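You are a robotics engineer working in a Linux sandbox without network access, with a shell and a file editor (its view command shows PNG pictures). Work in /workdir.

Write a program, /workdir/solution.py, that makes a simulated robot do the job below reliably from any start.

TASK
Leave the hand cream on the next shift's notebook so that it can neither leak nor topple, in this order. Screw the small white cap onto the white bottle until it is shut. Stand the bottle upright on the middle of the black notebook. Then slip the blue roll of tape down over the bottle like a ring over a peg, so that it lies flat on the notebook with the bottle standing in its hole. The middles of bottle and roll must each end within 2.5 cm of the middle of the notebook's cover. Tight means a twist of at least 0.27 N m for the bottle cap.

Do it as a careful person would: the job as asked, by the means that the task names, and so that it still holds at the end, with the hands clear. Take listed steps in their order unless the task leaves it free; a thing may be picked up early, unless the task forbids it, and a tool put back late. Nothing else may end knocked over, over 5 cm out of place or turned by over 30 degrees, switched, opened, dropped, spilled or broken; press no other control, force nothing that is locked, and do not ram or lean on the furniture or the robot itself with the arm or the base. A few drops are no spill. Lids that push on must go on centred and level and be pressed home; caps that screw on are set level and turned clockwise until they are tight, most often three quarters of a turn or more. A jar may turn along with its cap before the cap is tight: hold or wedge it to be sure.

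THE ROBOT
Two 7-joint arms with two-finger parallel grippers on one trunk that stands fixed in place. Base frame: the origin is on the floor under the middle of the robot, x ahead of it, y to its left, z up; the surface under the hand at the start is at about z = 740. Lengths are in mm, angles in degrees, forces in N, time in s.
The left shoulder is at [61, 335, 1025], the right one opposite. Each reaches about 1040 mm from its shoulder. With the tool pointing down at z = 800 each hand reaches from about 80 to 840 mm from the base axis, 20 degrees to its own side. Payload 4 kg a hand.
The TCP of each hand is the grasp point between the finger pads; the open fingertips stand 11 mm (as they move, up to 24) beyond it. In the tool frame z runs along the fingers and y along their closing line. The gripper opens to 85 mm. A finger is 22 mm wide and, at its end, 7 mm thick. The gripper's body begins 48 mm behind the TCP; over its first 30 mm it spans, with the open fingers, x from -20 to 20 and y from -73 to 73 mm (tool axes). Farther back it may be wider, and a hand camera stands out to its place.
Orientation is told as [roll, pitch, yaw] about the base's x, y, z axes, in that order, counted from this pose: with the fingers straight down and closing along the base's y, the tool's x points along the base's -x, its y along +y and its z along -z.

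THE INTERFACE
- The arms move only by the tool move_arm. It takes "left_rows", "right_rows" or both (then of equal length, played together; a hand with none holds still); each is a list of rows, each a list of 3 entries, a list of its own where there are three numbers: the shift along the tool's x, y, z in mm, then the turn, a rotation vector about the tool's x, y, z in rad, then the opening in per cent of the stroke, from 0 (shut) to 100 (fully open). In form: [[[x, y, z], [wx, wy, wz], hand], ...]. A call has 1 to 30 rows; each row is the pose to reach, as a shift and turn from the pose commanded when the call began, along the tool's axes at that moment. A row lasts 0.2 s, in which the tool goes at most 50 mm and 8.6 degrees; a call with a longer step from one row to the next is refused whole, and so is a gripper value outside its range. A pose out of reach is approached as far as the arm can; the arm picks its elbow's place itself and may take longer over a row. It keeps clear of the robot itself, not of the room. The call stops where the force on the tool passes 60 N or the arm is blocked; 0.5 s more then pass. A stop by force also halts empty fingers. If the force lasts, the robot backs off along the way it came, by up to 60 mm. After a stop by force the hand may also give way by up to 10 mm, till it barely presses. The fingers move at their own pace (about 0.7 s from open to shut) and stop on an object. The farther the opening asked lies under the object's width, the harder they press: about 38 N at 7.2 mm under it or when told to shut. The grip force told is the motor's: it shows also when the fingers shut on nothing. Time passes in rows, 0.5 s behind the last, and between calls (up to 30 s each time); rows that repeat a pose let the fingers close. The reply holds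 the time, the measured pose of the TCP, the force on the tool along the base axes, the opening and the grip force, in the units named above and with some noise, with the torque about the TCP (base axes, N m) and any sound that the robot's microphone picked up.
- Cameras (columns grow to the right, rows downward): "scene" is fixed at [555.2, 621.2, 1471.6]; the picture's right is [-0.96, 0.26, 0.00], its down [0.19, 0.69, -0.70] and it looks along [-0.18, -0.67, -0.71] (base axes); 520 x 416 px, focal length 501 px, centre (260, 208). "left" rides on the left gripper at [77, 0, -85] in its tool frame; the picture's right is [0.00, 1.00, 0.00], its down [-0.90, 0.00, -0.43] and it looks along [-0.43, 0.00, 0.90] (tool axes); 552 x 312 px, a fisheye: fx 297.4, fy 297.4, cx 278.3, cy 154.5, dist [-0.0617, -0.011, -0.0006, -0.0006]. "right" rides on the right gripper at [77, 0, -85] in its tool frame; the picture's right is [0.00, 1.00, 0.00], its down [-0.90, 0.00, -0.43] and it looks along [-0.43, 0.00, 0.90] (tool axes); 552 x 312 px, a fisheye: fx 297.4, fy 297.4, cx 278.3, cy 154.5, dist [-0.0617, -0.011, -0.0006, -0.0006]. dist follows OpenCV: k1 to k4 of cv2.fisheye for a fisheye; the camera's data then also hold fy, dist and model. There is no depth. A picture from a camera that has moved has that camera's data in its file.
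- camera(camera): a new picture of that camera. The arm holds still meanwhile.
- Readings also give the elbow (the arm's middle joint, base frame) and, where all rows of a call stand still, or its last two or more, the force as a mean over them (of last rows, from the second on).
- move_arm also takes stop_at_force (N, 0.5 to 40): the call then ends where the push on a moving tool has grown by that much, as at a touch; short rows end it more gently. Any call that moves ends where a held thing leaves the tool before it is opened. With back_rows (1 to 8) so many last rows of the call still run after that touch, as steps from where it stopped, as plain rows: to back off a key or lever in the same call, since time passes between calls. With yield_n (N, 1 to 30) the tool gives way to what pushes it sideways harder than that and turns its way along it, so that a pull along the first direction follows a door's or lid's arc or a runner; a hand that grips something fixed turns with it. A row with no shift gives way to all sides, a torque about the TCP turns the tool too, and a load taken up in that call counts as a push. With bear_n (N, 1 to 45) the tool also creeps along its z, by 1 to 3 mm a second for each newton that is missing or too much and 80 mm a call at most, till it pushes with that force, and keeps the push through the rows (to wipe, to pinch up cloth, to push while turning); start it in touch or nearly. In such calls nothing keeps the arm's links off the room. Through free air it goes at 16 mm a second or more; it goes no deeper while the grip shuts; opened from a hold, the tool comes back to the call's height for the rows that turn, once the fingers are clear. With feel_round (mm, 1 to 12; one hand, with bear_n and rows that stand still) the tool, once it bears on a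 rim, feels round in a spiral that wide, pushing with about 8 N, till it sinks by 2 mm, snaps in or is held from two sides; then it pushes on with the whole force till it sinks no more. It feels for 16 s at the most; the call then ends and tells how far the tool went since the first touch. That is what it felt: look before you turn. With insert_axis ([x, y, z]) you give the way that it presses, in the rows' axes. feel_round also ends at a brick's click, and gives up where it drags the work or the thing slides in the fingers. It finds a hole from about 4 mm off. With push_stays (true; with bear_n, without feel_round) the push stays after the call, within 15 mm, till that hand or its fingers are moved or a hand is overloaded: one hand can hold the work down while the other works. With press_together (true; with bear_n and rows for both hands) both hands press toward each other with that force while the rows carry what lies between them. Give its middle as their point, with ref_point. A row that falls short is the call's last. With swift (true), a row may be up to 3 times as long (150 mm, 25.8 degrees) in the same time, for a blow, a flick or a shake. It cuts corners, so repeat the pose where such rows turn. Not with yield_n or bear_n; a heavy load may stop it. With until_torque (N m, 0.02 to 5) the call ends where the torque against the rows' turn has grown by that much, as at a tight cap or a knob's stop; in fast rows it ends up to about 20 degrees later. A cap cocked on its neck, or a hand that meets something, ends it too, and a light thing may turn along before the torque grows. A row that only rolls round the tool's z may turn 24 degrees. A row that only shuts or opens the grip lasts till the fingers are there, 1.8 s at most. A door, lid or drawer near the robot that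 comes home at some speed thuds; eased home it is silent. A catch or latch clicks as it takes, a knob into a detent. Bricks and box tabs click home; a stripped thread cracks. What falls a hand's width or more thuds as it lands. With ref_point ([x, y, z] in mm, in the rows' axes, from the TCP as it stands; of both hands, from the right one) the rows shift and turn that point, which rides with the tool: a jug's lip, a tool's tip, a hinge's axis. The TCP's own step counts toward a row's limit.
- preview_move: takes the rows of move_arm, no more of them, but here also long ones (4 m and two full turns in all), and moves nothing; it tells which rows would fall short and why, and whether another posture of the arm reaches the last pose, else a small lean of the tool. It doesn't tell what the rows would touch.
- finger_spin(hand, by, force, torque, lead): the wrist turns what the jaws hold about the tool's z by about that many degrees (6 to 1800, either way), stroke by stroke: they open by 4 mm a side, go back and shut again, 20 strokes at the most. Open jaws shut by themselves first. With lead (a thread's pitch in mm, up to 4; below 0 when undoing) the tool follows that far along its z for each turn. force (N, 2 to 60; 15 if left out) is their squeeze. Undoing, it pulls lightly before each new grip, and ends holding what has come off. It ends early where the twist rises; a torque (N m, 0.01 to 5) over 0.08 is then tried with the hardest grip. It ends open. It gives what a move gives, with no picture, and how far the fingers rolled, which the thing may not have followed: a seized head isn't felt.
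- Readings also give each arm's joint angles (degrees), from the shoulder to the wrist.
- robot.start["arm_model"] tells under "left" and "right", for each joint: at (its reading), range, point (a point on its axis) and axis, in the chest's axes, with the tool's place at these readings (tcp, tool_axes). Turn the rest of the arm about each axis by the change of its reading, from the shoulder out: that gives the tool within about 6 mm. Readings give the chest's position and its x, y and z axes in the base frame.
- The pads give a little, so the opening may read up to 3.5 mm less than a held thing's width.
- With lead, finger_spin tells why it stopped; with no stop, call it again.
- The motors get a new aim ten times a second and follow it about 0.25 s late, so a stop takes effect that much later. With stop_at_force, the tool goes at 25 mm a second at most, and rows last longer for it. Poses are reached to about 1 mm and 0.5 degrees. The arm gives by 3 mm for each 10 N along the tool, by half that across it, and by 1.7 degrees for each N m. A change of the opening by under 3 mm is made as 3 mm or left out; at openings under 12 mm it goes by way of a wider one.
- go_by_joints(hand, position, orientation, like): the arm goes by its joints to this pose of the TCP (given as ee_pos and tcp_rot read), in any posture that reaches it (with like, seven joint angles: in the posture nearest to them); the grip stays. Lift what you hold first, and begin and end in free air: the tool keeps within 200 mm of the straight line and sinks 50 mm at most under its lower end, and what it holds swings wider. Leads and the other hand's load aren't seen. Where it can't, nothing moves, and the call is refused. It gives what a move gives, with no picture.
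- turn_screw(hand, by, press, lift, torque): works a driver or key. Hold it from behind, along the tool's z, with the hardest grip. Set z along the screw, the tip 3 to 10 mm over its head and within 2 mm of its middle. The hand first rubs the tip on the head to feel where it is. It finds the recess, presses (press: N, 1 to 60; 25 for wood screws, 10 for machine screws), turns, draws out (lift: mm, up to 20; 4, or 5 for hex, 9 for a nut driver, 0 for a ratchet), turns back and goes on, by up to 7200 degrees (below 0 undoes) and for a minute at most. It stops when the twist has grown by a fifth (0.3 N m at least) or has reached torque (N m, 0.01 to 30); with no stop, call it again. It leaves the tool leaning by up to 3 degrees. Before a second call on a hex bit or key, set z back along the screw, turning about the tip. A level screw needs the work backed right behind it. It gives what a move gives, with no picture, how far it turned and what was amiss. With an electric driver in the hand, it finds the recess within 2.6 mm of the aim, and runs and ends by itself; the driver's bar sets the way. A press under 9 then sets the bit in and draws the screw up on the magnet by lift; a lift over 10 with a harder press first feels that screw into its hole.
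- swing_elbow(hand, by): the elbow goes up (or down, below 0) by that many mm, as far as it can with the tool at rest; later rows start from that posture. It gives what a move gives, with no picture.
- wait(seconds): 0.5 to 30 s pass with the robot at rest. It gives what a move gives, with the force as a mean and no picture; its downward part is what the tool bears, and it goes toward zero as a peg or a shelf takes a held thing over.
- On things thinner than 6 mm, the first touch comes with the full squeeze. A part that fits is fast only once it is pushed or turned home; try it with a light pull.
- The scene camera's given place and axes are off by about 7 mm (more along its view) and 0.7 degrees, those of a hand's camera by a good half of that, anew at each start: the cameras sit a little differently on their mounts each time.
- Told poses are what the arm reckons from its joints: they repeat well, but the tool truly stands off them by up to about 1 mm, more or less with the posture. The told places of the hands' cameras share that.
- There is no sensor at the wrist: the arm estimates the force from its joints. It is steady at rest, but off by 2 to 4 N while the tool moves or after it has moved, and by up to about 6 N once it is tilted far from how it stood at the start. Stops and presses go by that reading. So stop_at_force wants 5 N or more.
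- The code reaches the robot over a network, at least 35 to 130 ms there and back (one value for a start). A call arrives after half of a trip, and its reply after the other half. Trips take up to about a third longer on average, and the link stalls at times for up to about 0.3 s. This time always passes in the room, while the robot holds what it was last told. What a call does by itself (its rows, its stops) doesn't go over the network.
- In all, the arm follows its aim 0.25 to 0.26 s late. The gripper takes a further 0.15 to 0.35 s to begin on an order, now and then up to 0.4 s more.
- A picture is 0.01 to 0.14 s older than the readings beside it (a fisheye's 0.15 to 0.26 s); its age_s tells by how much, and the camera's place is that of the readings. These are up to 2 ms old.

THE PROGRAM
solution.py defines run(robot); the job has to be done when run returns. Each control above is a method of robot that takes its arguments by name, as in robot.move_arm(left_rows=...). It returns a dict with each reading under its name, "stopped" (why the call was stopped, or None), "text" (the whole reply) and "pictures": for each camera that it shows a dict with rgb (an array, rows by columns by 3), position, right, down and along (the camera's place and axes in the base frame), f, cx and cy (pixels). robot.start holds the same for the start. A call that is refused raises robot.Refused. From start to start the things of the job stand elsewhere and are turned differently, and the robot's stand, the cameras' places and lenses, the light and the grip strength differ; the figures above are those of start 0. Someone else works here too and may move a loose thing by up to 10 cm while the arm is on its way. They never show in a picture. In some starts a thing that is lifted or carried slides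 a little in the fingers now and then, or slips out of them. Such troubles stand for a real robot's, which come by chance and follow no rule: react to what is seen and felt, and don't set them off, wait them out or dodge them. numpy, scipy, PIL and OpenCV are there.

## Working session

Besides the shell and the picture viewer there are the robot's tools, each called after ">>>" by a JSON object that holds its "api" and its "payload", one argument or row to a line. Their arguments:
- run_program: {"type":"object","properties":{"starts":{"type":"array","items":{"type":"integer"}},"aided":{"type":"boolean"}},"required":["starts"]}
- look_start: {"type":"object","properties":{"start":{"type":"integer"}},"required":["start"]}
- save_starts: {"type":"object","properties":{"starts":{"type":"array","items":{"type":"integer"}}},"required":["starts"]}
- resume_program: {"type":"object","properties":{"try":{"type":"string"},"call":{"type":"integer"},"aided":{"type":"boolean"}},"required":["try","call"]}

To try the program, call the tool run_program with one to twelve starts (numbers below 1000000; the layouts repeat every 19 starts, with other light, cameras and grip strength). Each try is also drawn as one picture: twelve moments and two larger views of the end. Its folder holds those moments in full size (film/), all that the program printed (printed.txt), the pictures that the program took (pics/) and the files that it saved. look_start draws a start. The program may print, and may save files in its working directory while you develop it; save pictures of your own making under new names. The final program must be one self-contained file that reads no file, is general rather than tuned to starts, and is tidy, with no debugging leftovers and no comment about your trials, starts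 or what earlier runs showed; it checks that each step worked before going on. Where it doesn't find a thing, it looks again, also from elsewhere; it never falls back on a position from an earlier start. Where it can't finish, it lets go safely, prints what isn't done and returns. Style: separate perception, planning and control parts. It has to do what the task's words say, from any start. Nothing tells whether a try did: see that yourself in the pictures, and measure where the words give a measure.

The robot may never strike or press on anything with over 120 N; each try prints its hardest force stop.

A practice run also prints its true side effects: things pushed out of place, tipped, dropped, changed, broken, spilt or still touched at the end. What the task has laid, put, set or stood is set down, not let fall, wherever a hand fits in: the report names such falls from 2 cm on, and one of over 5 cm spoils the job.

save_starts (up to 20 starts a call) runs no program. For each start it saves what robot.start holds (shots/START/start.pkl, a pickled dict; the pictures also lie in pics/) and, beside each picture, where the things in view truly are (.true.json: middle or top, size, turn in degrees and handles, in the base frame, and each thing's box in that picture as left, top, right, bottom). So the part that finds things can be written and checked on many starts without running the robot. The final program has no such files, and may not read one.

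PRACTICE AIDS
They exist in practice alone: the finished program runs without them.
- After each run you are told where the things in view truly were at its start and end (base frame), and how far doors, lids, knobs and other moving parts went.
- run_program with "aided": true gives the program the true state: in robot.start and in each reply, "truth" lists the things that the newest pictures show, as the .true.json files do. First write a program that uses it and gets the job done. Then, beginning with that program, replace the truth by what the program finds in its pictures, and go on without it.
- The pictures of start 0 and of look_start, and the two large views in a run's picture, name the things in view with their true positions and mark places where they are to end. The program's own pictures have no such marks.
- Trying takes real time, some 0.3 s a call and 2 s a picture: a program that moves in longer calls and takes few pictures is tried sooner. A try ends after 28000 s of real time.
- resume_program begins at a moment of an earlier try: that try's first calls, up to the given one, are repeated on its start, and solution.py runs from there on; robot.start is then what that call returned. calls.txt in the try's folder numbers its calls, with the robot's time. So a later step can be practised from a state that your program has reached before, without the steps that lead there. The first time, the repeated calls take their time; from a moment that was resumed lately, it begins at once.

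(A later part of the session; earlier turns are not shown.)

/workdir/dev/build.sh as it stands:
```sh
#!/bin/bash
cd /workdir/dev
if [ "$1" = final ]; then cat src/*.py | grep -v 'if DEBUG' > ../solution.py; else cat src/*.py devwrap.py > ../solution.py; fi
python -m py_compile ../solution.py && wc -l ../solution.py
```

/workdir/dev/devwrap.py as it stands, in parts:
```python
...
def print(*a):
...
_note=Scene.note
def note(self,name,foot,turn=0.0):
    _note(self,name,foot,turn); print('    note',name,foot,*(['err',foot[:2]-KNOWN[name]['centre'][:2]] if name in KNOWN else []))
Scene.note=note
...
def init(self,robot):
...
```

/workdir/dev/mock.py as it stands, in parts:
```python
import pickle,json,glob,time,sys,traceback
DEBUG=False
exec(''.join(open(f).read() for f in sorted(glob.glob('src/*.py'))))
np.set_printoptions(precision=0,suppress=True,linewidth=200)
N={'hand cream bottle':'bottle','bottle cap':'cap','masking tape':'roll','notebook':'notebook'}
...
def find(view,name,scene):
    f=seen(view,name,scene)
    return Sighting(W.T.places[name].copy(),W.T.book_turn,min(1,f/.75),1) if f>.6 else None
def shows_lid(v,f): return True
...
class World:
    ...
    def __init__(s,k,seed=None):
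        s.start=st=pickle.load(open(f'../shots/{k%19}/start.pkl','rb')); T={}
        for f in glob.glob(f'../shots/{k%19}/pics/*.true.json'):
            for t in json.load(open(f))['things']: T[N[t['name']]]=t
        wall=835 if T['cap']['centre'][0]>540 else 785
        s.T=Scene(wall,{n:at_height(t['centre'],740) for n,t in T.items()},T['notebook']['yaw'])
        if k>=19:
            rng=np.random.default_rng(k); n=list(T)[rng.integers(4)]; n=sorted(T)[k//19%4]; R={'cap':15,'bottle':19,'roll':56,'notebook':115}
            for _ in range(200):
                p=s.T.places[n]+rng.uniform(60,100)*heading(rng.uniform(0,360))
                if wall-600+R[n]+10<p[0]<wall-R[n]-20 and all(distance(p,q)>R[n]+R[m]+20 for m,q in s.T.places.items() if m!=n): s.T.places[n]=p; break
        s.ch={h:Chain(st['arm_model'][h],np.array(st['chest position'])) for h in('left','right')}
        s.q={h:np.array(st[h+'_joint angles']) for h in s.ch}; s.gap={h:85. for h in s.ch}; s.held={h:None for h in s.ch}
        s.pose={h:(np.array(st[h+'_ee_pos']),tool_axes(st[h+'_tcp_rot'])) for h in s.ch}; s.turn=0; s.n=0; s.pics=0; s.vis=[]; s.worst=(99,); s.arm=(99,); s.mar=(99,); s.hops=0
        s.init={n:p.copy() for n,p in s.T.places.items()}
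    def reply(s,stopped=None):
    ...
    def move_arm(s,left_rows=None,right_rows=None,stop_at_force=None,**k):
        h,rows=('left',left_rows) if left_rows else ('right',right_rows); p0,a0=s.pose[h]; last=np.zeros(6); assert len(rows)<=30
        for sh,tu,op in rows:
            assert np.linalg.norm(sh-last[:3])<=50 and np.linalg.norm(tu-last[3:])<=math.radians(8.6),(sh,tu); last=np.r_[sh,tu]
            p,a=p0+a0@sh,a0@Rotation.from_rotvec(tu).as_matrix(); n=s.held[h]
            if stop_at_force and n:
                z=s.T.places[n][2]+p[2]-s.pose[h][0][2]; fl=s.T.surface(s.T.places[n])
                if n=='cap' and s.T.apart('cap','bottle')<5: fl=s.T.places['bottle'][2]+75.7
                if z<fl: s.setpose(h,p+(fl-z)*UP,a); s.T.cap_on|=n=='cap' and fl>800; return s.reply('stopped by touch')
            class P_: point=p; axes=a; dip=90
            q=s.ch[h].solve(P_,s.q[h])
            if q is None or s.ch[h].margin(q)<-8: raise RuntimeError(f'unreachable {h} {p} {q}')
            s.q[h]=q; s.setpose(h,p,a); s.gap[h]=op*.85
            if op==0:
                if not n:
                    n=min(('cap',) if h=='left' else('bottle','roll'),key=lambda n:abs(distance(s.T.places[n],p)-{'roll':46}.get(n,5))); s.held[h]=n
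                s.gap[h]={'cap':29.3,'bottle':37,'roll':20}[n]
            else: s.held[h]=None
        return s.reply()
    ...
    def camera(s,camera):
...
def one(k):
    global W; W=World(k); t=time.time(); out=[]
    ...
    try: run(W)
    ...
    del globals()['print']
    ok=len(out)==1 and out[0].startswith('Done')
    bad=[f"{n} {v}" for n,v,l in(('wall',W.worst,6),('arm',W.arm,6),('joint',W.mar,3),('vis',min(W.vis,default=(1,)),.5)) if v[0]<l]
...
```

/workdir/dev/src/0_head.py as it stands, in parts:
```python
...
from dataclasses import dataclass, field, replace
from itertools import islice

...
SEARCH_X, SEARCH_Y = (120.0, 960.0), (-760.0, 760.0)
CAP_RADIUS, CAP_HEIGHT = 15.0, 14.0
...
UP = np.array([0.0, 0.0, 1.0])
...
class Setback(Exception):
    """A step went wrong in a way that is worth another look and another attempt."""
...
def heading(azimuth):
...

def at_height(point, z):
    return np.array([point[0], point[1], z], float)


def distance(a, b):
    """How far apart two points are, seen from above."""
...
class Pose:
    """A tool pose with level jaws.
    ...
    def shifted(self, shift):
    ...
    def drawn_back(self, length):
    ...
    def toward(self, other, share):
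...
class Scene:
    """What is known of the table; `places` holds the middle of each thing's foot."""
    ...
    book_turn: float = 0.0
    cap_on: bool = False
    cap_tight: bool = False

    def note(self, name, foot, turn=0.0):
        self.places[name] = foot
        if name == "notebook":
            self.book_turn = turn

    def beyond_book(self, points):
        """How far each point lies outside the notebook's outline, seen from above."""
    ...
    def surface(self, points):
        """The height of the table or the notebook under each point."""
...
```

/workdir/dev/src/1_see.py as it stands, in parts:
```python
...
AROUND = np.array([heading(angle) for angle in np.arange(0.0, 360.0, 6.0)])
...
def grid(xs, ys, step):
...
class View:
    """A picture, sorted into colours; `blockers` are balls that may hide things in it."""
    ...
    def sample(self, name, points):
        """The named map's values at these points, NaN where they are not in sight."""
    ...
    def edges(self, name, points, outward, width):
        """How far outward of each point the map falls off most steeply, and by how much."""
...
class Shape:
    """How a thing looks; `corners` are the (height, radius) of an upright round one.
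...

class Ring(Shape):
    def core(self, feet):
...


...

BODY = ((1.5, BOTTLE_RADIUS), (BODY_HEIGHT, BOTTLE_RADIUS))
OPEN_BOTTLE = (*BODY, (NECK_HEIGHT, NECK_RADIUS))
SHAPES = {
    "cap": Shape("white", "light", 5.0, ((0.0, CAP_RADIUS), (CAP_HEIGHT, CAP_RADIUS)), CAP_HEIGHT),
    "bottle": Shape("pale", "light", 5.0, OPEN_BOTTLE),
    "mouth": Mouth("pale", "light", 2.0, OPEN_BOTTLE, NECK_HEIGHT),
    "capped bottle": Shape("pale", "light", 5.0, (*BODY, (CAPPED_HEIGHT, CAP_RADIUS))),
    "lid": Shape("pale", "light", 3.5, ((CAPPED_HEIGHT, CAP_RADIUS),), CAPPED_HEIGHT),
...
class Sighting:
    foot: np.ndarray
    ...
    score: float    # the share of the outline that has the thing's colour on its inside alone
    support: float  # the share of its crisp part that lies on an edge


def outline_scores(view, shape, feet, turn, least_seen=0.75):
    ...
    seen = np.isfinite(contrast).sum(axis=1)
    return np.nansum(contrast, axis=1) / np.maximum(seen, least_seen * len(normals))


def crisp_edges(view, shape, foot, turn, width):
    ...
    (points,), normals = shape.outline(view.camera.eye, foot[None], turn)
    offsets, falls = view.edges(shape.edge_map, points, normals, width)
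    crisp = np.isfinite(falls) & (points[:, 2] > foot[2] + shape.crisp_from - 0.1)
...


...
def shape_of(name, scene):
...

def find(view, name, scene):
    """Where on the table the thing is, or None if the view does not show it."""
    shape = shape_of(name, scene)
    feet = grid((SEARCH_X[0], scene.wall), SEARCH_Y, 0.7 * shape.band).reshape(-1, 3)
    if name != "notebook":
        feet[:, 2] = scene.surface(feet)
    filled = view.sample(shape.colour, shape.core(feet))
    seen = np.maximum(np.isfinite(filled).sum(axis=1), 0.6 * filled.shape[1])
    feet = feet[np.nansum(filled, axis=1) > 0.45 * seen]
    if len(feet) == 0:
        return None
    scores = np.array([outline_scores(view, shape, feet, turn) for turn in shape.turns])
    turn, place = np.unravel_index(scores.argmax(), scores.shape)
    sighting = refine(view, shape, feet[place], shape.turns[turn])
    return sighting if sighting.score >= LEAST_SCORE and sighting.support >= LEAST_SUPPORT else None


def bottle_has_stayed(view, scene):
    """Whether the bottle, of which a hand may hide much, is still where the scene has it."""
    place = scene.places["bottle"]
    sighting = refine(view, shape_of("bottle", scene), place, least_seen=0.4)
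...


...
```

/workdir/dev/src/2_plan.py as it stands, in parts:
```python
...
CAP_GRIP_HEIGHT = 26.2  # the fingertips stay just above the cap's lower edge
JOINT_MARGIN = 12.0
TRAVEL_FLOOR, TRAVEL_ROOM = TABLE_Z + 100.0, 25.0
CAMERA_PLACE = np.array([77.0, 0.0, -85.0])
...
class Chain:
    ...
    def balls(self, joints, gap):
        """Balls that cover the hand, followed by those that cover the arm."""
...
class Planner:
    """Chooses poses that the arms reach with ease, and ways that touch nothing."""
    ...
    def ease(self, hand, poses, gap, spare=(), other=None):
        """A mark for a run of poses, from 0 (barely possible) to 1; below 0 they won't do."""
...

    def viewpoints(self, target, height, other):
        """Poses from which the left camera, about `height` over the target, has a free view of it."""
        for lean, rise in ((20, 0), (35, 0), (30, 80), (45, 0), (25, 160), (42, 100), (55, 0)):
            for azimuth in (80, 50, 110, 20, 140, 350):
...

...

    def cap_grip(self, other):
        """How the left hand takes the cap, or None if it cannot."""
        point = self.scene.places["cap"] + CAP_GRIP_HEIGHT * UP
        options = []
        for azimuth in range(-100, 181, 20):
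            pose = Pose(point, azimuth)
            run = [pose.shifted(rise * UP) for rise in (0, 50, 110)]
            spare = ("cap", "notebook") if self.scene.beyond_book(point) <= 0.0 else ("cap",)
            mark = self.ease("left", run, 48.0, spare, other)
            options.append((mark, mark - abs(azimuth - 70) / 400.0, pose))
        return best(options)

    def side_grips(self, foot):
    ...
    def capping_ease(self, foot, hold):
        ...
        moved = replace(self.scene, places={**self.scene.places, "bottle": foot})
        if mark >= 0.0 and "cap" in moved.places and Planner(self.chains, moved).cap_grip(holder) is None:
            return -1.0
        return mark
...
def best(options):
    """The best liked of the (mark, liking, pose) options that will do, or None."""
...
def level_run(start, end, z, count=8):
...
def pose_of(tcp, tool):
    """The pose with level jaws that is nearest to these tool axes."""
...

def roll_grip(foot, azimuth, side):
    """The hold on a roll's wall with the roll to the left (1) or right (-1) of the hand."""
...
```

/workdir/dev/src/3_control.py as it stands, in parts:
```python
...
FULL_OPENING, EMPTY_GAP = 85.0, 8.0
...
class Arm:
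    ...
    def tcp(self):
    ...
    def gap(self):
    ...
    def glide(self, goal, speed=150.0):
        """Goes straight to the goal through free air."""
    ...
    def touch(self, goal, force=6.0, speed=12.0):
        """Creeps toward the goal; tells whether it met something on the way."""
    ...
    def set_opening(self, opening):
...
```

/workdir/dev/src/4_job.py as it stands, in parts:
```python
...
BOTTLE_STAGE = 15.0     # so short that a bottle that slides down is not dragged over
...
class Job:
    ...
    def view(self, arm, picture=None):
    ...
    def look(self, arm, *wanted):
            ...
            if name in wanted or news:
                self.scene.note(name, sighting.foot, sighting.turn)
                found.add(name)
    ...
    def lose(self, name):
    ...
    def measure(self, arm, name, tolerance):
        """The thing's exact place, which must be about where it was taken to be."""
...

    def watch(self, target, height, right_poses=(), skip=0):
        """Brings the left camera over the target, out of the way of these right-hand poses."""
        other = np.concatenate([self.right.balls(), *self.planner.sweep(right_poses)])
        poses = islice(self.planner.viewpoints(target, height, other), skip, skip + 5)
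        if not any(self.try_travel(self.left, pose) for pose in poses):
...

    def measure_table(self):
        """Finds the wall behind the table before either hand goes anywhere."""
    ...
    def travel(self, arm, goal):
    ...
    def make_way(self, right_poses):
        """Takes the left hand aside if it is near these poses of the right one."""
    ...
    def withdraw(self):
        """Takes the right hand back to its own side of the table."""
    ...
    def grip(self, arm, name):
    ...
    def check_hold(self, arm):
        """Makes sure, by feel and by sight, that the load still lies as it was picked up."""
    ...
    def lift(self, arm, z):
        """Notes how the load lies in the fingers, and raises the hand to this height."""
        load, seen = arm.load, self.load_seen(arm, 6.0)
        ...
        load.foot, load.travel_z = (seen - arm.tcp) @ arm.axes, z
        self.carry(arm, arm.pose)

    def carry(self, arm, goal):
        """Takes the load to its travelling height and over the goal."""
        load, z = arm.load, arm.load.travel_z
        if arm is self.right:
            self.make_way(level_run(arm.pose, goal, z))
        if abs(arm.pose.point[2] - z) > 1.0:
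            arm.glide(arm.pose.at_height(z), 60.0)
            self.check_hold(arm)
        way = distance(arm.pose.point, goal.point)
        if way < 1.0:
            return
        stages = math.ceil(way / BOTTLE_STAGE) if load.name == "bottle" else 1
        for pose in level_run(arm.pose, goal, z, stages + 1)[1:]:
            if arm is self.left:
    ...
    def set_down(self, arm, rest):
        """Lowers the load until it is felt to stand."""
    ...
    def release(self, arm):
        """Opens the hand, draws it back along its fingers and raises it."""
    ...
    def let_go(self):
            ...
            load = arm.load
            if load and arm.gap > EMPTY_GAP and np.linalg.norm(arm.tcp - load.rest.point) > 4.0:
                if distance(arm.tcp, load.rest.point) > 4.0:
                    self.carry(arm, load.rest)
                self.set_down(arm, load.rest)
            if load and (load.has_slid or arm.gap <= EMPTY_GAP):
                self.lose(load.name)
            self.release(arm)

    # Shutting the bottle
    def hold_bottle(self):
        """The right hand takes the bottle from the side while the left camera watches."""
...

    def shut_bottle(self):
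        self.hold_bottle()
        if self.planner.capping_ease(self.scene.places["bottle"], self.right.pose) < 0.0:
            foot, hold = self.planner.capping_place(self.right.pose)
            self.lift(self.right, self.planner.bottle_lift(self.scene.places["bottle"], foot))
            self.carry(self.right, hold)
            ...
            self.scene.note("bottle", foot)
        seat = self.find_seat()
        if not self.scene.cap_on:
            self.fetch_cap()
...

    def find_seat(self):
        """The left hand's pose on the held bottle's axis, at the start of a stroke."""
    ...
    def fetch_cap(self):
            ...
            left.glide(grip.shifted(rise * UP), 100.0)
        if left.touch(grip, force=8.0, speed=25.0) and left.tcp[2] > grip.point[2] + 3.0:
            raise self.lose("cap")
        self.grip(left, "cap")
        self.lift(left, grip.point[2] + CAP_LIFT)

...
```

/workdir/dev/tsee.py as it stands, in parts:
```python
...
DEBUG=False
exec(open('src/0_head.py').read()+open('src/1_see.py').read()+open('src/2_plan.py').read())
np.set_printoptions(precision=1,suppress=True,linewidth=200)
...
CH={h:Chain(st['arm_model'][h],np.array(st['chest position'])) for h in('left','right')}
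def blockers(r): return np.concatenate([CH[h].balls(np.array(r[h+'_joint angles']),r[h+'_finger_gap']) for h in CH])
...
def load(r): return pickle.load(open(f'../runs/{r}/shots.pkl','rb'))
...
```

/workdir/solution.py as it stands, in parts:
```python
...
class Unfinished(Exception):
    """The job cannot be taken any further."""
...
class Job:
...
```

```bash
cd /workdir/dev; cat > ed.py <<'E'
def sub(p,pairs):
    s=open(p).read()
    for a,b in pairs:
        assert s.count(a)==1,(p,a[:60],s.count(a))
        s=s.replace(a,b)
    open(p,'w').write(s)
E
python - <<'E'
from ed import sub
sub('src/0_head.py',[
('''def at_height(point, z):''','''def unit(vectors):
    return vectors / np.linalg.norm(vectors, axis=-1, keepdims=True)


def at_height(point, z):'''),
('''    cap_on: bool = False
''','''    cap_turn: float = 0.0           # of its axis, when it lies on edge
    cap_lie: str = "upright"        # or "upside down", or "on edge"
    cap_fell: bool = False
    cap_on: bool = False
'''),
('''    def note(self, name, foot, turn=0.0):
        self.places[name] = foot
        if name == "notebook":
            self.book_turn = turn
''','''    def note(self, name, foot, turn=0.0, lie="upright"):
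        self.places[name] = foot
        if name == "notebook":
            self.book_turn = turn
        elif name == "cap":
            self.cap_turn, self.cap_lie = turn, lie
'''),
])
sub('src/1_see.py',[
('''class Ring(Shape):''','''class Wheel(Shape):
    """The cap on edge, with its axis along the turn."""
    turns = tuple(np.arange(0.0, 180.0, 15.0))

    def outline(self, eye, feet, turn):
        axis, middles = heading(turn), feet[:, None] + CAP_RADIUS * UP
        side = unit(np.cross(axis, middles - eye))
        bulge = np.cross(axis, side) * np.sign((middles - eye) @ axis)[..., None]
        arc = np.arcsin(np.linspace(-1.0, 1.0, 11))[:, None]
        face = CAP_HEIGHT / 2.0 * axis + CAP_RADIUS * (np.cos(arc) * bulge + np.sin(arc) * side)
        tread = face[:, -1:] - np.array([[0.25], [0.5], [0.75]]) * CAP_HEIGHT * axis
        rays = middles + np.concatenate([face, tread, -face, -tread], axis=1) - eye
        corners = eye + rays * (middles - eye)[..., 2:] / rays[..., 2:]
        following = np.roll(corners, -1, axis=1)
        return (corners + following) / 2.0, unit(np.cross(following - corners, UP))


class Ring(Shape):'''),
('''    "bottle": Shape("pale"''','''    "cap on edge": Wheel("pale", "pale", 4.0, ((2.0 * CAP_RADIUS, CAP_RADIUS),)),
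    "bottle": Shape("pale"'''),
('''    support: float  # the share of its crisp part that lies on an edge
''','''    support: float  # the share of its crisp part that lies on an edge
    lie: str = "upright"
'''),
('least_seen * len(normals))','least_seen * points.shape[1])'),
('''    offsets, falls = view.edges(''','''    normals = normals.reshape(points.shape)
    offsets, falls = view.edges('''),
('''def find(view, name, scene):
    """Where on the table the thing is, or None if the view does not show it."""
    shape = shape_of(name, scene)
    feet = grid((SEARCH_X[0], scene.wall), SEARCH_Y, 0.7 * shape.band).reshape(-1, 3)
    if name != "notebook":
''','''def match(view, shape, scene):
    """The place on the table that best fits the shape, or None if none fits well."""
    feet = grid((SEARCH_X[0], scene.wall), SEARCH_Y, 0.7 * shape.band).reshape(-1, 3)
    if not isinstance(shape, Cover):
'''),
('''def bottle_has_stayed(''','''def find(view, name, scene):
    """Where on the table the thing is and how it lies, or None if the view does not show it."""
    sighting = match(view, shape_of(name, scene), scene)
    if name == "cap" and scene.cap_fell:
        on_edge = match(view, SHAPES["cap on edge"], scene)
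        if on_edge and on_edge.score > (sighting.score if sighting else 0.75):
            return replace(on_edge, lie="on edge")
        if sighting and is_hollow(view, sighting.foot + CAP_HEIGHT * UP):
            return replace(sighting, lie="upside down")
    return sighting


def is_hollow(view, top):
    """Whether the cap is darker in its middle than on its rim."""
    middle, rim = (np.nanmedian(view.sample("light", top + radius * AROUND)) for radius in (5.0, 13.5))
    if DEBUG: print('hollow', round(middle / rim, 2))
    return middle < 0.85 * rim


def bottle_has_stayed('''),
])
E
cat > t1.py <<'E'
from tsee import *
import tsee
def mk(s): return View(s['pic'],s['mount'],blockers(s['read']))
def sc(s):
    c=Scene(770 if s['truth']['cap']['centre'][0]<553 else 820,dict(s['scene']['places']),s['scene']['book_turn']); c.cap_fell=True; return c
def show(s):
    v=mk(s); t=s['truth']['cap']; a=match(v,SHAPES['cap'],sc(s)); b=match(v,SHAPES['cap on edge'],sc(s))
    f=lambda x: 'None' if x is None else f"e{distance(x.foot,t['centre']):.1f} s{x.score:.2f} u{x.support:.2f} t{x.turn:.0f}"
    h=''
    if a: m,r=(np.nanmedian(v.sample("light",a.foot+14*UP+q*AROUND)) for q in (5,13.5)); h=round(m/r,2)
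    return a,b,h,f"d{np.linalg.norm(v.camera.eye-t['centre']):.0f} tilt{t['tilt']} yaw{t['yaw']} | {f(a)} h{h} | {f(b)}"
S=load('009_start28')
for s in [s for s in S if s['hand']=='left' and 60<s['truth']['cap']['tilt']<120]: print(show(s)[3])
S=load('009_start22')
for s in [s for s in S if s['hand']=='left' and s['truth']['cap']['tilt']>170 and 'load_seen' not in s['tag']][:9]: print(show(s)[3])
H=[];n=0
for r in ['008_start19','008_start21','008_start23','008_start24','009_start26','009_start27','009_start29','009_start31']:
    for s in load(r):
        if s['hand']=='left' and 'load_seen' not in s['tag'] and 'seat_cap' not in s['tag']:
            a,b,h,t=show(s); n+=1
            if a and s['truth']['cap']['centre'][2]<760: H.append(h)
            if b and b.score>(a.score if a else 0.7) : print(r,s['tag'][-40:],t)
print(n,np.percentile(H,[0,5,50,100]).round(2).tolist())
E
export OMP_NUM_THREADS=1 OPENBLAS_NUM_THREADS=1; time python t1.py 2>&1 | tail -40
```

```text
d430 tilt90 yaw-50.0 | None h | e3.3 s1.00 u0.62 t37
d531 tilt90 yaw-50.0 | None h | None
d416 tilt90 yaw-50.0 | None h | e3.5 s1.00 u0.66 t35
d388 tilt90 yaw-50.0 | None h | None
d393 tilt90 yaw-50.0 | None h | None
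d435 tilt180 yaw168.0 | e4.3 s0.99 u0.81 t-0 h0.5099999904632568 | None
d248 tilt180 yaw168.0 | None h | None
d288 tilt180 yaw168.0 | None h | None
d288 tilt180 yaw168.0 | None h | None
d288 tilt180 yaw168.0 | None h | None
d232 tilt180 yaw168.0 | None h | None
d232 tilt180 yaw168.0 | e1.5 s0.85 u0.98 t0 h0.49000000953674316 | None
d163 tilt180 yaw168.0 | e0.6 s0.86 u0.99 t0 h0.5 | e4.2 s0.94 u0.47 t75
d249 tilt180 yaw154.0 | None h | None
008_start19 calibrate>view d206 tilt0 yaw90.0 | e2.1 s0.91 u0.96 t-0 h1.0 | e0.6 s1.00 u0.49 t164
008_start19 calibrate>view d207 tilt0 yaw90.0 | e3.3 s0.88 u0.96 t-0 h1.0 | e1.2 s0.97 u0.51 t120
008_start21 stand_bottle>measure>look>view d221 tilt0 yaw-179.0 | None h | e45.3 s0.86 u0.51 t162
008_start21 ring_bottle>confirm>view d303 tilt0 yaw-179.0 | None h | e54.3 s0.85 u0.49 t163
008_start24 calibrate>view d205 tilt0 yaw90.0 | e1.5 s0.86 u0.98 t-0 h1.0299999713897705 | e0.4 s1.00 u0.49 t150
008_start24 calibrate>view d206 tilt0 yaw90.0 | e2.5 s0.80 u0.98 t0 h1.0399999618530273 | e1.1 s0.99 u0.51 t105
008_start24 shut_bottle>find_seat>view d258 tilt0 yaw90.0 | e0.8 s0.79 u0.95 t0 h1.0800000429153442 | e2.1 s0.98 u0.52 t14
009_start26 hut_bottle>hold_bottle>inspect>look>view d298 tilt0 yaw90.0 | e0.6 s0.72 u0.95 t-0 h1.090000033378601 | e4.7 s1.00 u0.50 t151
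009_start26 shut_bottle>hold_bottle>view d331 tilt0 yaw90.0 | e0.3 s0.72 u0.95 t-0 h1.090000033378601 | e3.2 s0.99 u0.54 t167
009_start26 shut_bottle>hold_bottle>view d331 tilt0 yaw90.0 | e0.3 s0.75 u0.96 t-0 h1.100000023841858 | e3.1 s0.99 u0.55 t1
009_start26 shut_bottle>hold_bottle>view d331 tilt0 yaw90.0 | e0.3 s0.73 u0.95 t-0 h1.100000023841858 | e3.4 s0.99 u0.50 t166
009_start26 hut_bottle>hold_bottle>inspect>look>view d295 tilt0 yaw90.0 | e0.5 s0.69 u0.97 t-0 h1.0800000429153442 | e5.0 s0.96 u0.64 t2
009_start26 shut_bottle>hold_bottle>view d330 tilt0 yaw90.0 | e0.6 s0.75 u0.93 t-0 h1.100000023841858 | e3.3 s0.99 u0.51 t1
009_start26 shut_bottle>hold_bottle>view d330 tilt0 yaw90.0 | e0.6 s0.76 u0.89 t-0 h1.100000023841858 | e3.6 s1.00 u0.51 t1
009_start26 shut_bottle>hold_bottle>view d330 tilt0 yaw90.0 | e0.4 s0.73 u0.92 t-0 h1.1100000143051147 | e3.4 s0.99 u0.53 t167
009_start26 shut_bottle>find_seat>view d263 tilt0 yaw90.0 | e0.5 s0.70 u0.95 t0 h1.0700000524520874 | e3.9 s1.00 u0.53 t166
009_start29 search>look>view d384 tilt0 yaw90.0 | None h | e408.0 s0.77 u0.54 t103
009_start29 shut_bottle>hold_bottle>view d348 tilt0 yaw90.0 | e2.0 s0.99 u0.94 t-0 h1.0499999523162842 | e7.7 s1.00 u0.52 t162
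009_start31 hut_bottle>hold_bottle>inspect>look>view d297 tilt0 yaw90.0 | e0.4 s0.88 u0.94 t-0 h1.059999942779541 | e5.3 s1.00 u0.52 t90
009_start31 shut_bottle>fetch_cap>measure>look>view d160 tilt0 yaw90.0 | e1.6 s0.77 u0.98 t0 h1.0199999809265137 | e2.2 s0.97 u0.60 t-1
133 [0.99, 1.0, 1.06, 1.17]
real	1m40.175s
user	1m33.828s
sys	0m4.382s
```

```bash
cd /workdir/dev; python - <<'E'
from ed import sub
sub('src/1_see.py',[
('''    "cap": Shape("white", "light", 5.0, ((0.0, CAP_RADIUS), (CAP_HEIGHT, CAP_RADIUS)), CAP_HEIGHT),
''','''    "cap": Shape("white", "light", 5.0, CAP, CAP_HEIGHT),
    "cap either way up": Shape("pale", "light", 4.0, CAP, CAP_HEIGHT),
'''),
('''BODY = ((1.5''','''CAP = ((0.0, CAP_RADIUS), (CAP_HEIGHT, CAP_RADIUS))
BODY = ((1.5'''),
('''    sighting = match(view, shape_of(name, scene), scene)
    if name == "cap" and scene.cap_fell:
        on_edge = match(view, SHAPES["cap on edge"], scene)
        if on_edge and on_edge.score > (sighting.score if sighting else 0.75):
            return replace(on_edge, lie="on edge")
        if sighting and is_hollow(view, sighting.foot + CAP_HEIGHT * UP):
            return replace(sighting, lie="upside down")
    return sighting
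''','''    if name != "cap" or not scene.cap_fell:
        return match(view, shape_of(name, scene), scene)
    flat = match(view, SHAPES["cap either way up"], scene)
    if flat and flat.support > 0.75:
        return replace(flat, lie="upside down") if is_hollow(view, flat.foot + CAP_HEIGHT * UP) else flat
    on_edge = match(view, SHAPES["cap on edge"], scene)
    return replace(on_edge, lie="on edge") if on_edge and on_edge.score > 0.85 else None
'''),
])
E
sed -i "s/match(v,SHAPES\['cap'\]/match(v,SHAPES['cap either way up']/; s/h=round(m\/r,2)/h=round(float(m\/r),2)/" t1.py
python - <<'E'
s=open('/workdir/dev/t1.py').read()
s=s.replace("if b and b.score>(a.score if a else 0.7) :","if s['truth']['cap']['centre'][2]<760 and ((a and (a.support<.8 or a.score<.7 or distance(a.foot,s['truth']['cap']['centre'])>12)) or (not a and b and b.score>.75)):")
s=s.replace("if s['hand']=='left' and 'load_seen' not in s['tag'] and 'seat_cap' not in s['tag']:","if s['hand']=='left' and 'load_seen' not in s['tag'] and 'seat_cap' not in s['tag'] and s['truth']['cap']['centre'][2]<760:")
open('/workdir/dev/t1.py','w').write(s)
E
export OMP_NUM_THREADS=1 OPENBLAS_NUM_THREADS=1; time python t1.py 2>&1 | tail -40
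```

```text
d430 tilt90 yaw-50.0 | None h | e3.3 s1.00 u0.62 t37
d531 tilt90 yaw-50.0 | None h | None
d416 tilt90 yaw-50.0 | None h | e3.5 s1.00 u0.66 t35
d388 tilt90 yaw-50.0 | None h | None
d393 tilt90 yaw-50.0 | None h | None
d435 tilt180 yaw168.0 | e4.2 s1.00 u0.72 t0 h0.51 | None
d248 tilt180 yaw168.0 | e0.7 s0.90 u0.97 t0 h0.46 | None
d288 tilt180 yaw168.0 | e2.0 s0.98 u0.93 t0 h0.46 | None
d288 tilt180 yaw168.0 | e1.9 s0.98 u0.93 t-0 h0.46 | None
d288 tilt180 yaw168.0 | e1.8 s0.98 u0.93 t-0 h0.46 | None
d232 tilt180 yaw168.0 | e1.4 s0.90 u0.97 t-0 h0.49 | None
d232 tilt180 yaw168.0 | e1.5 s0.97 u0.97 t0 h0.49 | None
d163 tilt180 yaw168.0 | e0.6 s0.94 u0.99 t-0 h0.5 | e4.2 s0.94 u0.47 t75
d249 tilt180 yaw154.0 | e1.1 s0.81 u0.96 t-0 h0.45 | None
009_start29 search>look>view d384 tilt0 yaw90.0 | None h | e408.0 s0.77 u0.54 t103
009_start29 calibrate>view d203 tilt0 yaw90.0 | e1.1 s0.68 u0.95 t0 h1.01 | None
104 [0.99, 1.0, 1.06, 1.16]
real	1m12.827s
user	1m8.584s
sys	0m2.652s
```

```bash
cd /workdir/dev; python - <<'E'
from ed import sub
sub('src/0_head.py',[('    cap_fell: bool = False\n','    cap_handled: bool = False       # from then on it may have fallen over\n')])
sub('src/1_see.py',[
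('''    if name != "cap" or not scene.cap_fell:
        return match(view, shape_of(name, scene), scene)
    flat = match(view, SHAPES["cap either way up"], scene)
    if flat and flat.support > 0.75:
        return replace(flat, lie="upside down") if is_hollow(view, flat.foot + CAP_HEIGHT * UP) else flat
    on_edge = match(view, SHAPES["cap on edge"], scene)
    return replace(on_edge, lie="on edge") if on_edge and on_edge.score > 0.85 else None
''','''    if name != "cap" or not scene.cap_handled:
        return match(view, shape_of(name, scene), scene)
    flat, on_edge = (match(view, SHAPES[shape], scene) for shape in ("cap either way up", "cap on edge"))
    if DEBUG: print('lie', flat, on_edge)
    if on_edge and on_edge.score > 0.85 and (flat is None or on_edge.support > flat.support):
        return replace(on_edge, lie="on edge")
    if flat and is_hollow(view, flat.foot + CAP_HEIGHT * UP):
        return replace(flat, lie="upside down")
    return flat
''')])
sub('src/2_plan.py',[
('''JOINT_MARGIN = 12.0
''','''TIP_DIPS, TIP_LIFT = (122.0, 34.0), 30.0   # a fallen cap is tipped from one dip to the other
TIP_HOLDS = {   # the height of its middle before and after, and where that lies in the tool frame
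    "upside down": (7.0, 15.0, np.array([4.4, 0.0, 22.5])),
    "on edge": (15.0, 10.5, np.array([-2.0, 0.0, 18.7])),
}
SIDE_VIEWS = ((20, 0), (35, 0), (30, 80), (45, 0), (25, 160), (42, 100), (55, 0))   # lean, extra height
TOP_VIEWS = ((0, 0), (0, 60), (12, 0), (12, 60))
JOINT_MARGIN = 12.0
'''),
('''    def viewpoints(self, target, height, other):''','''    def viewpoints(self, target, height, other, views):'''),
('''in ((20, 0), (35, 0), (30, 80), (45, 0), (25, 160), (42, 100), (55, 0)):''','in views:'),
('''    def cap_grip(self, other):
        """How the left hand takes the cap, or None if it cannot."""
        point = self.scene.places["cap"] + CAP_GRIP_HEIGHT * UP
        options = []
        for azimuth in range(-100, 181, 20):
            pose = Pose(point, azimuth)
            run = [pose.shifted(rise * UP) for rise in (0, 50, 110)]
            spare = ("cap", "notebook") if self.scene.beyond_book(point) <= 0.0 else ("cap",)
            mark = self.ease("left", run, 48.0, spare, other)
            options.append((mark, mark - abs(azimuth - 70) / 400.0, pose))
        return best(options)
''','''    def cap_ease(self, poses, other):
        on_book = self.scene.beyond_book(self.scene.places["cap"]) <= 0.0
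        return self.ease("left", poses, 48.0, ("cap", "notebook") if on_book else ("cap",), other)

    def cap_grip(self, other):
        """How the left hand takes the upright cap, or None if it cannot."""
        options = []
        for azimuth in range(-100, 181, 20):
            pose = Pose(self.scene.places["cap"] + CAP_GRIP_HEIGHT * UP, azimuth)
            mark = self.cap_ease([pose.shifted(rise * UP) for rise in (0, 50, 110)], other)
            options.append((mark, mark - abs(azimuth - 70) / 400.0, pose))
        return best(options)

    def cap_tipping(self, other, closed_side=None):
        """Poses that take a fallen cap and set it down a quarter turn on, or None.

        The turn brings the side that faced along the hand's azimuth to the top.
        """
        foot, turn = self.scene.places["cap"], self.scene.cap_turn
        before, after, middle = TIP_HOLDS[self.scene.cap_lie]
        if self.scene.cap_lie == "on edge":
            azimuths = [azimuth for azimuth in (turn, turn - 180.0)
                        if closed_side is None or heading(azimuth) @ heading(closed_side) > 0.0]
        else:
            azimuths = [-100, -70, -130, 70, 40, 100, -40, 0]
        for first, last in product(azimuths, (-100, -70, -130, 70, 100, 40, -160)):
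            take, put = Pose(foot + before * UP, first, TIP_DIPS[0]), Pose(foot + after * UP, last, TIP_DIPS[1])
            take, put = (pose.shifted(-pose.axes @ middle) for pose in (take, put))
            run = [take.drawn_back(90.0), take, *level_run(take, put, take.point[2] + TIP_LIFT, 14), put]
            if self.cap_ease([*run, put.drawn_back(110.0)], other) >= 0.0:
                return run
        return None

    def cap_within_reach(self, other):
        return self.cap_grip(other) and (self.scene.cap_lie == "upright" or self.cap_tipping(other))
'''),
('''        if mark >= 0.0 and "cap" in moved.places and Planner(self.chains, moved).cap_grip(holder) is None:
''','''        if mark >= 0.0 and "cap" in moved.places and not Planner(self.chains, moved).cap_within_reach(holder):
'''),
])
sub('src/0_head.py',[('from itertools import islice','from itertools import islice, product')])
sub('src/4_job.py',[
('self.scene.note(name, sighting.foot, sighting.turn)','self.scene.note(name, sighting.foot, sighting.turn, sighting.lie)'),
('''    def watch(self, target, height, right_poses=(), skip=0):''','''    def watch(self, target, height, right_poses=(), skip=0, views=SIDE_VIEWS):'''),
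('viewpoints(target, height, other), skip','viewpoints(target, height, other, views), skip'),
('''    def measure_table(self):''','''    def inspect_cap(self):
        """Tells from straight above how the cap has come to lie."""
        self.watch(self.scene.places["cap"], 240.0, views=TOP_VIEWS)
        self.measure(self.left, "cap", 45.0)

    def measure_table(self):'''),
('''        if abs(arm.pose.point[2] - z) > 1.0:
            arm.glide(arm.pose.at_height(z), 60.0)
            self.check_hold(arm)
        way = distance(arm.pose.point, goal.point)
        if way < 1.0:
            return
        stages = math.ceil(way / BOTTLE_STAGE) if load.name == "bottle" else 1
''','''        arm.glide(arm.pose.at_height(z), 60.0)
        stages = math.ceil(distance(arm.tcp, goal.point) / BOTTLE_STAGE) if load.name == "bottle" else 1
'''),
('''        """Notes how the load lies in the fingers, and raises the hand to this height."""''','''        """Notes how the load lies in the fingers, and raises it to its travelling height."""'''),
('''        self.carry(arm, arm.pose)

''','''        if arm is self.right:
            self.make_way([arm.pose.at_height(z)])
        arm.glide(arm.pose.at_height(z), 60.0)

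'''),
('''            if load and arm.gap > EMPTY_GAP and np.linalg.norm(arm.tcp - load.rest.point) > 4.0:
                if distance(arm.tcp, load.rest.point) > 4.0:
                    self.carry(arm, load.rest)
                self.set_down(arm, load.rest)
            if load and (load.has_slid or arm.gap <= EMPTY_GAP):
                self.lose(load.name)
            self.release(arm)
''','''            if load and arm.gap > EMPTY_GAP:
                if distance(arm.tcp, load.rest.point) > 4.0:
                    self.carry(arm, load.rest)
                if arm.tcp[2] > load.rest.point[2] + 4.0:
                    self.set_down(arm, load.rest)
                self.scene.note(load.name, at_height(arm.load_foot, self.scene.surface(arm.load_foot)))
            if load and arm.gap <= EMPTY_GAP:
                self.lose(load.name)
            self.release(arm)
'''),
('''    def shut_bottle(self):
        self.hold_bottle()
''','''    def shut_bottle(self):
        if self.scene.cap_handled and not self.scene.cap_on:
            self.inspect_cap()
        self.hold_bottle()
'''),
('''        seat = self.find_seat()
        if not''','''        self.right_cap()
        seat = self.find_seat()
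        if not'''),
('''    def find_seat(self):''','''    def right_cap(self):
        """Tips a cap that has fallen over, a quarter turn at a time, until it is upright."""
        left, closed_side = self.left, None
        for _ in range(4):
            if self.scene.cap_lie == "upright":
                return
            run = self.planner.cap_tipping(self.right.balls(), closed_side)
            if run is None:
                raise Setback("the left hand cannot tip the cap where it lies")
            hover, take, *swing, put = run
            closed_side = put.azimuth if self.scene.cap_lie == "upside down" else None
            self.travel(left, hover)
            left.set_opening(52.0)
            left.glide(take.drawn_back(22.0), 100.0)
            self.take_cap(take)
            foot = self.scene.places.pop("cap")
            left.load = None
            for pose in (swing[0], *swing[1::4], put.shifted(12.0 * UP)):
                left.glide(pose, 60.0)
            left.touch(put.shifted(-8.0 * UP))
            self.release(left)
            self.scene.note("cap", foot)
            self.inspect_cap()
        raise Setback("the cap does not come upright")

    def take_cap(self, grip):
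        self.scene.cap_handled = True
        if self.left.touch(grip, force=8.0, speed=25.0) and self.left.tcp[2] > grip.point[2] + 3.0:
            raise self.lose("cap")
        self.grip(self.left, "cap")

    def find_seat(self):'''),
('''        if left.touch(grip, force=8.0, speed=25.0) and left.tcp[2] > grip.point[2] + 3.0:
            raise self.lose("cap")
        self.grip(left, "cap")
        self.lift''','''        self.take_cap(grip)
        self.lift'''),
])
sub('devwrap.py',[('''def note(self,name,foot,turn=0.0):
    _note(self,name,foot,turn); print('    note',name,foot,''','''def note(self,name,foot,turn=0.0,lie='upright'):
    _note(self,name,foot,turn,lie); print('    note',name,foot,*([lie,round(turn)] if lie!='upright' else []),''')])
sub('mock.py',[
("    return Sighting(W.T.places[name].copy(),W.T.book_turn,min(1,f/.75),1) if f>.6 else None",
 "    return Sighting(W.T.places[name].copy(),W.T.cap_turn%180 if name=='cap' else W.T.book_turn,min(1,f/.75),1,W.T.cap_lie if name=='cap' else 'upright') if f>.6 else None"),
("        s.init={","        s.drop=FALL; s.rng=np.random.default_rng(k); s.tips=0\n        s.init={"),
("            if op==0:\n                if not n:\n","""            if n=='cap' and s.drop and p[2]>860:
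                s.drop=False; s.held[h]=None; s.gap[h]=0; s.T.cap_lie=['upside down','on edge'][s.rng.integers(2)]; s.T.cap_turn=s.rng.uniform(0,360)
                while 1:
                    c=at_height(p+s.rng.normal(0,35,3),740)
                    if distance(c,s.T.places['bottle'])>36 and s.T.beyond_book(c)>16: break
                s.T.places['cap']=s.init['cap']=c; s.init['bottle']=s.T.places['bottle']; s.init['lie']=(s.T.cap_lie=='on edge',s.T.cap_turn); return s.reply('left the tool')
            if op==0 and not n: s.az=pose_of(p,a).azimuth
            if op>0 and n=='cap' and s.T.cap_lie!='upright':
                s.tips+=1; s.T.places['cap']=at_height(s.T.places['cap'],740)
                if s.T.cap_lie=='upside down': s.T.cap_lie,s.T.cap_turn='on edge',pose_of(p,a).azimuth
                else: s.T.cap_lie='upright' if heading(s.az)@heading(s.T.cap_turn)>0 else 'upside down'
            if op==0:
                if not n:
"""),
("            if stop_at_force and n:","            if stop_at_force and n and not (n=='cap' and s.T.cap_lie!='upright'):"),
("DEBUG=False\n","DEBUG=False\nimport os; FALL=bool(os.environ.get('FALL'))\n"),
("    ok=len(out)==1 and out[0].startswith('Done')","    out=out[FALL:]; ok=len(out)==1 and out[0].startswith('Done')"),
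])
E
export OMP_NUM_THREADS=1 OPENBLAS_NUM_THREADS=1; time FALL=1 python mock.py 0 57
```

```text
2 n272  left hand cannot tip cap where it lies. | Done: cap is tight, bottle stands 0 mm and roll lies 7 mm from notebook's middle. b362,358 n645,110 r403,-449 c496,235 l1,107
3 n268  left hand cannot tip cap where it lies. | Done: cap is tight, bottle stands 0 mm and roll lies 7 mm from notebook's middle. b462,147 n576,-96 r452,-526 c525,200 l1,85
4 n66  Stopping: there is no place at which both hands can work on bottle. b501,98 n682,80 r522,-245 c568,293 l1,184
7 n65  Stopping: there is no place at which both hands can work on bottle. b722,257 n541,-43 r701,-358 c550,289 l1,323
9 n225  left hand cannot tip cap where it lies. | Done: cap is tight, bottle stands 0 mm and roll lies 7 mm from notebook's middle. b459,190 n483,-123 r643,-383 c452,293 l0,103
10 n298  left hand cannot tip cap where it lies. | Done: cap is tight, bottle stands 0 mm and roll lies 7 mm from notebook's middle. b379,200 n628,-217 r333,-299 c483,229 l1,75
11 n250  left hand cannot tip cap where it lies. | Done: cap is tight, bottle stands 0 mm and roll lies 7 mm from notebook's middle. b619,200 n329,-18 r515,-425 c553,202 l0,180
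12 n66  Stopping: there is no place at which both hands can work on bottle. b467,354 n566,2 r674,-350 c536,295 l1,341
16 n75  Stopping: there is no place at which both hands can work on bottle. b547,223 n550,-72 r428,-436 c546,356 l1,155
17 n236  left hand cannot tip cap where it lies. | Done: cap is tight, bottle stands 0 mm and roll lies 7 mm from notebook's middle. b555,148 n650,-17 r682,-333 c541,276 l1,58
20 n68  Stopping: there is no place at which both hands can work on bottle. b349,200 n684,-209 r363,-224 c665,285 l1,166
21 n241  left hand cannot tip cap where it lies. | Done: cap is tight, bottle stands 0 mm and roll lies 7 mm from notebook's middle. b362,358 n645,110 r403,-449 c426,297 l0,218
22 n242  left hand cannot tip cap where it lies. | Done: cap is tight, bottle stands 0 mm and roll lies 7 mm from notebook's middle. b462,147 n576,-96 r452,-526 c522,234 l1,72
23 n229  left hand cannot tip cap where it lies. | Done: cap is tight, bottle stands 0 mm and roll lies 7 mm from notebook's middle. b501,98 n682,80 r522,-245 c567,251 l0,231
bad 30 of 57
real	6m57.107s
user	13m16.329s
sys	0m0.487s
```

```bash
cd /workdir/dev; python - <<'E'
from ed import sub
s=open('src/2_plan.py').read()
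a=s.index('        foot, turn = self.scene.places["cap"], self.scene.cap_turn'); b=s.index('    def cap_within_reach')
s=s[:a]+'''        foot, turn, lie = self.scene.places["cap"], self.scene.cap_turn, self.scene.cap_lie
        if lie == "on edge":
            firsts = [turn, turn - 180.0] if closed_side is None else [closed_side + off_axis(turn, closed_side)]
        else:
            firsts = [-100, -70, -130, 70, 40, 100, -40, 0]
        for first in firsts:
            take = tipping_grip(foot, lie, first)
            if self.cap_ease([take.drawn_back(90.0), take], other) < 0.0:
                continue
            for last in (-100, -70, -130, 70, 100, 40, -160):
                put = tipping_grip(foot, lie, last, tipped=True)
                run = [take.drawn_back(90.0), take, *level_run(take, put, take.point[2] + TIP_LIFT, 14), put]
                if self.cap_ease([*run, put.drawn_back(110.0)], other) >= 0.0 and (
                        lie == "on edge" or self.cap_ease([tipping_grip(foot, "on edge", last)], other) >= 0.2):
                    return run
        return None

'''+s[b:]
s=s.replace("[closed_side + off_axis(turn, closed_side)]","[\n                turn - 180.0 * round((turn - closed_side) / 180.0)]")
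open('src/2_plan.py','w').write(s)
sub('src/2_plan.py',[
('''        if lie == "on edge":
            firsts = [turn, turn - 180.0] if closed_side is None else [
                turn - 180.0 * round((turn - closed_side) / 180.0)]
''','''        if lie == "on edge":
            firsts = [first for first in (turn, turn - 180.0)
                      if closed_side is None or heading(first) @ heading(closed_side) > 0.0]
'''),
('''TIP_DIPS, TIP_LIFT = (122.0, 34.0), 30.0   # a fallen cap is tipped from one dip to the other
TIP_HOLDS = {   # the height of its middle before and after, and where that lies in the tool frame
    "upside down": (7.0, 15.0, np.array([4.4, 0.0, 22.5])),
    "on edge": (15.0, 10.5, np.array([-2.0, 0.0, 18.7])),
}
''','''TIP_LIFT = 30.0
TIPPINGS = {  # a fallen cap's middle in the tool frame; its height and the hand's dip before and after
    "upside down": (np.array([4.4, 0.0, 22.5]), (7.0, 122.0), (15.0, 34.0)),
    "on edge": (np.array([-2.0, 0.0, 17.7]), (15.0, 100.0), (12.5, 34.0)),
}
'''),
('''def roll_grip(foot''','''def tipping_grip(foot, lie, azimuth, tipped=False):
    middle, before, after = TIPPINGS[lie]
    height, dip = after if tipped else before
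    pose = Pose(foot + height * UP, azimuth, dip)
    return pose.shifted(-pose.axes @ middle)


def roll_grip(foot'''),
])
sub('src/0_head.py',[('from itertools import islice, product','from itertools import islice')])
sub('mock.py',[("out=out[FALL:];","out=[o for o in out[FALL:] if 'cannot tip' not in o or len(out)>3];")])
E
export OMP_NUM_THREADS=1 OPENBLAS_NUM_THREADS=1; time FALL=1 python mock.py 0 57
```

```text
8 n55  Stopping: there is no place at which both hands can work on bottle. b474,-51 n677,98 r245,-209 c462,258 l1,355
26 n212  left hand has no clear way to [722. 257. 888.]. | Done: cap is tight, bottle stands 0 mm and roll lies 7 mm from notebook's middle. b722,257 n541,-43 r701,-358 c664,403 l1,84
29 n70  Stopping: there is no place at which both hands can work on bottle. b419,120 n628,-217 r333,-299 c425,204 l1,182
30 n92  right hand cannot withdraw. b583,300 n329,-18 r515,-425 c493,131 l0,154
31 n258 arm (2, 'shut_bottle>right_cap>release')  b467,354 n566,2 r674,-350 c502,181 l1,24
32 n59  Stopping: there is no place at which both hands can work on bottle. b635,149 n646,-21 r459,-341 c450,401 l1,206
bad 6 of 57
real	2m41.728s
user	5m6.496s
sys	0m0.361s
```

```bash
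cd /workdir/dev; cat > t2.py <<'E'
from tsee import *
for foot,turn in(([462,258,740],175),([425,204,740],2),([450,401,740],26)):
    foot=np.array(foot,float); sc=Scene(779,{'cap':foot},cap_lie='on edge',cap_turn=turn); P=Planner(CH,sc)
    for first in(turn,turn-180):
        take=tipping_grip(foot,'on edge',first); print(foot,first,round(P.cap_ease([take.drawn_back(90),take],None),2),end=' ')
        for last in (-100,-70,-130,70,100,40,-160):
            put=tipping_grip(foot,'on edge',last,True)
            print(last,round(P.cap_ease([take.drawn_back(90.0), take, *level_run(take, put, take.point[2] + TIP_LIFT, 14), put,put.drawn_back(110)],None),2),end=' | ')
        print()
E
python t2.py
```

```text
[462. 258. 740.] 175 -0.12 -100 -0.12 | -70 -0.45 | -130 -0.12 | 70 -inf | 100 -inf | 40 -inf | -160 -inf | 
[462. 258. 740.] -5 1.0 -100 -0.53 | -70 -0.89 | -130 -0.17 | 70 -0.49 | 100 -0.26 | 40 -inf | -160 -inf | 
[425. 204. 740.] 2 1.0 -100 -inf | -70 -inf | -130 -0.57 | 70 -0.52 | 100 -0.42 | 40 -inf | -160 -3.7 | 
[425. 204. 740.] -178 -0.04 -100 -0.04 | -70 -inf | -130 -0.04 | 70 -inf | 100 -inf | 40 -inf | -160 -3.7 | 
[450. 401. 740.] 26 1.0 -100 -0.46 | -70 -0.85 | -130 -0.89 | 70 -inf | 100 -0.44 | 40 -inf | -160 -inf | 
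[450. 401. 740.] -154 -0.06 -100 -0.06 | -70 -0.06 | -130 -0.89 | 70 -inf | 100 -inf | 40 -inf | -160 -inf | 
```

```bash
cd /workdir/dev; python - <<'E'
from ed import sub
sub('src/2_plan.py',[
('''                run = [take.drawn_back(90.0), take, *level_run(take, put, take.point[2] + TIP_LIFT, 14), put]
                if self.cap_ease([*run, put.drawn_back(110.0)], other) >= 0.0 and (
                        lie == "on edge" or self.cap_ease([tipping_grip(foot, "on edge", last)], other) >= 0.2):
                    return run
''','''                swing = [tipping_grip(foot + TIP_LIFT * UP, lie, azimuth) for azimuth in np.linspace(first, last, 4)]
                run = [take.drawn_back(90.0), take, *swing, put.shifted(TIP_LIFT * UP), put]
                way = [a.toward(b, share) for a, b in zip(run, [*run[1:], put.drawn_back(110.0)])
                       for share in (0.3, 0.6, 1.0)]
                if self.cap_ease(way, other) >= 0.0 and (
                        lie == "on edge" or self.cap_ease([tipping_grip(foot, "on edge", last)], other) >= 0.2):
                    return run
''')])
sub('src/4_job.py',[
('''            for pose in (swing[0], *swing[1::4], put.shifted(12.0 * UP)):
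''','''            for pose in (*swing, put.shifted(12.0 * UP)):
'''),
('''not self.scene.cap_on:
            self.inspect_cap()
''','''not self.scene.cap_on:
            self.withdraw()
            self.inspect_cap()
''')])
E
export OMP_NUM_THREADS=1 OPENBLAS_NUM_THREADS=1; time FALL=1 python mock.py 0 114
```

```text
26 n208  left hand has no clear way to [722. 257. 888.]. | Done: cap is tight, bottle stands 0 mm and roll lies 7 mm from notebook's middle. b722,257 n541,-43 r701,-358 c664,403 l1,84
47 n479  left hand cannot tip cap where it lies. b459,190 n395,-103 r643,-383 c482,244 l0,271
70 n228  left hand has no clear way to [635. 149. 888.]. | Done: cap is tight, bottle stands 0 mm and roll lies 7 mm from notebook's middle. b635,149 n646,-21 r420,-261 c542,304 l1,261
96 n288  left hand cannot tip cap where it lies. | right hand cannot withdraw. | Done: cap is tight, bottle stands 0 mm and roll lies 7 mm from notebook's middle. b349,200 n684,-209 r363,-224 c446,130 l1,264
105 n71  Stopping: there is no place at which both hands can work on bottle. b379,200 n628,-217 r333,-299 c661,275 l0,357
106 n203  left hand was left tool. | Done: cap is tight, bottle stands 0 mm and roll lies 7 mm from notebook's middle. b583,300 n329,-18 r515,-425 c604,197 l1,15
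108 n284  left hand has no clear way to [653. 310. 861.]. | left hand cannot tip cap where it lies. | Done: cap is tight, bottle stands 0 mm and roll lies 7 mm from notebook's middle. b635,149 n646,-21 r459,-341 c643,336 l0,228
bad 7 of 114
real	7m21.777s
user	13m45.867s
sys	0m0.556s
```

```bash
cd /workdir/dev; cat > prank_tip.py <<'E'

_right_cap=Job.right_cap; PRANK=[1]
def right_cap(self):
    if PRANK: PRANK.pop(); self.scene.cap_lie='upside down'
    _right_cap(self)
Job.right_cap=right_cap
def stand_bottle(self): raise Unfinished('test over')
Job.stand_bottle=stand_bottle
MOST_SETBACKS=5
E
./build.sh; cat prank_tip.py >> ../solution.py
```

```text
1628 ../solution.py
```

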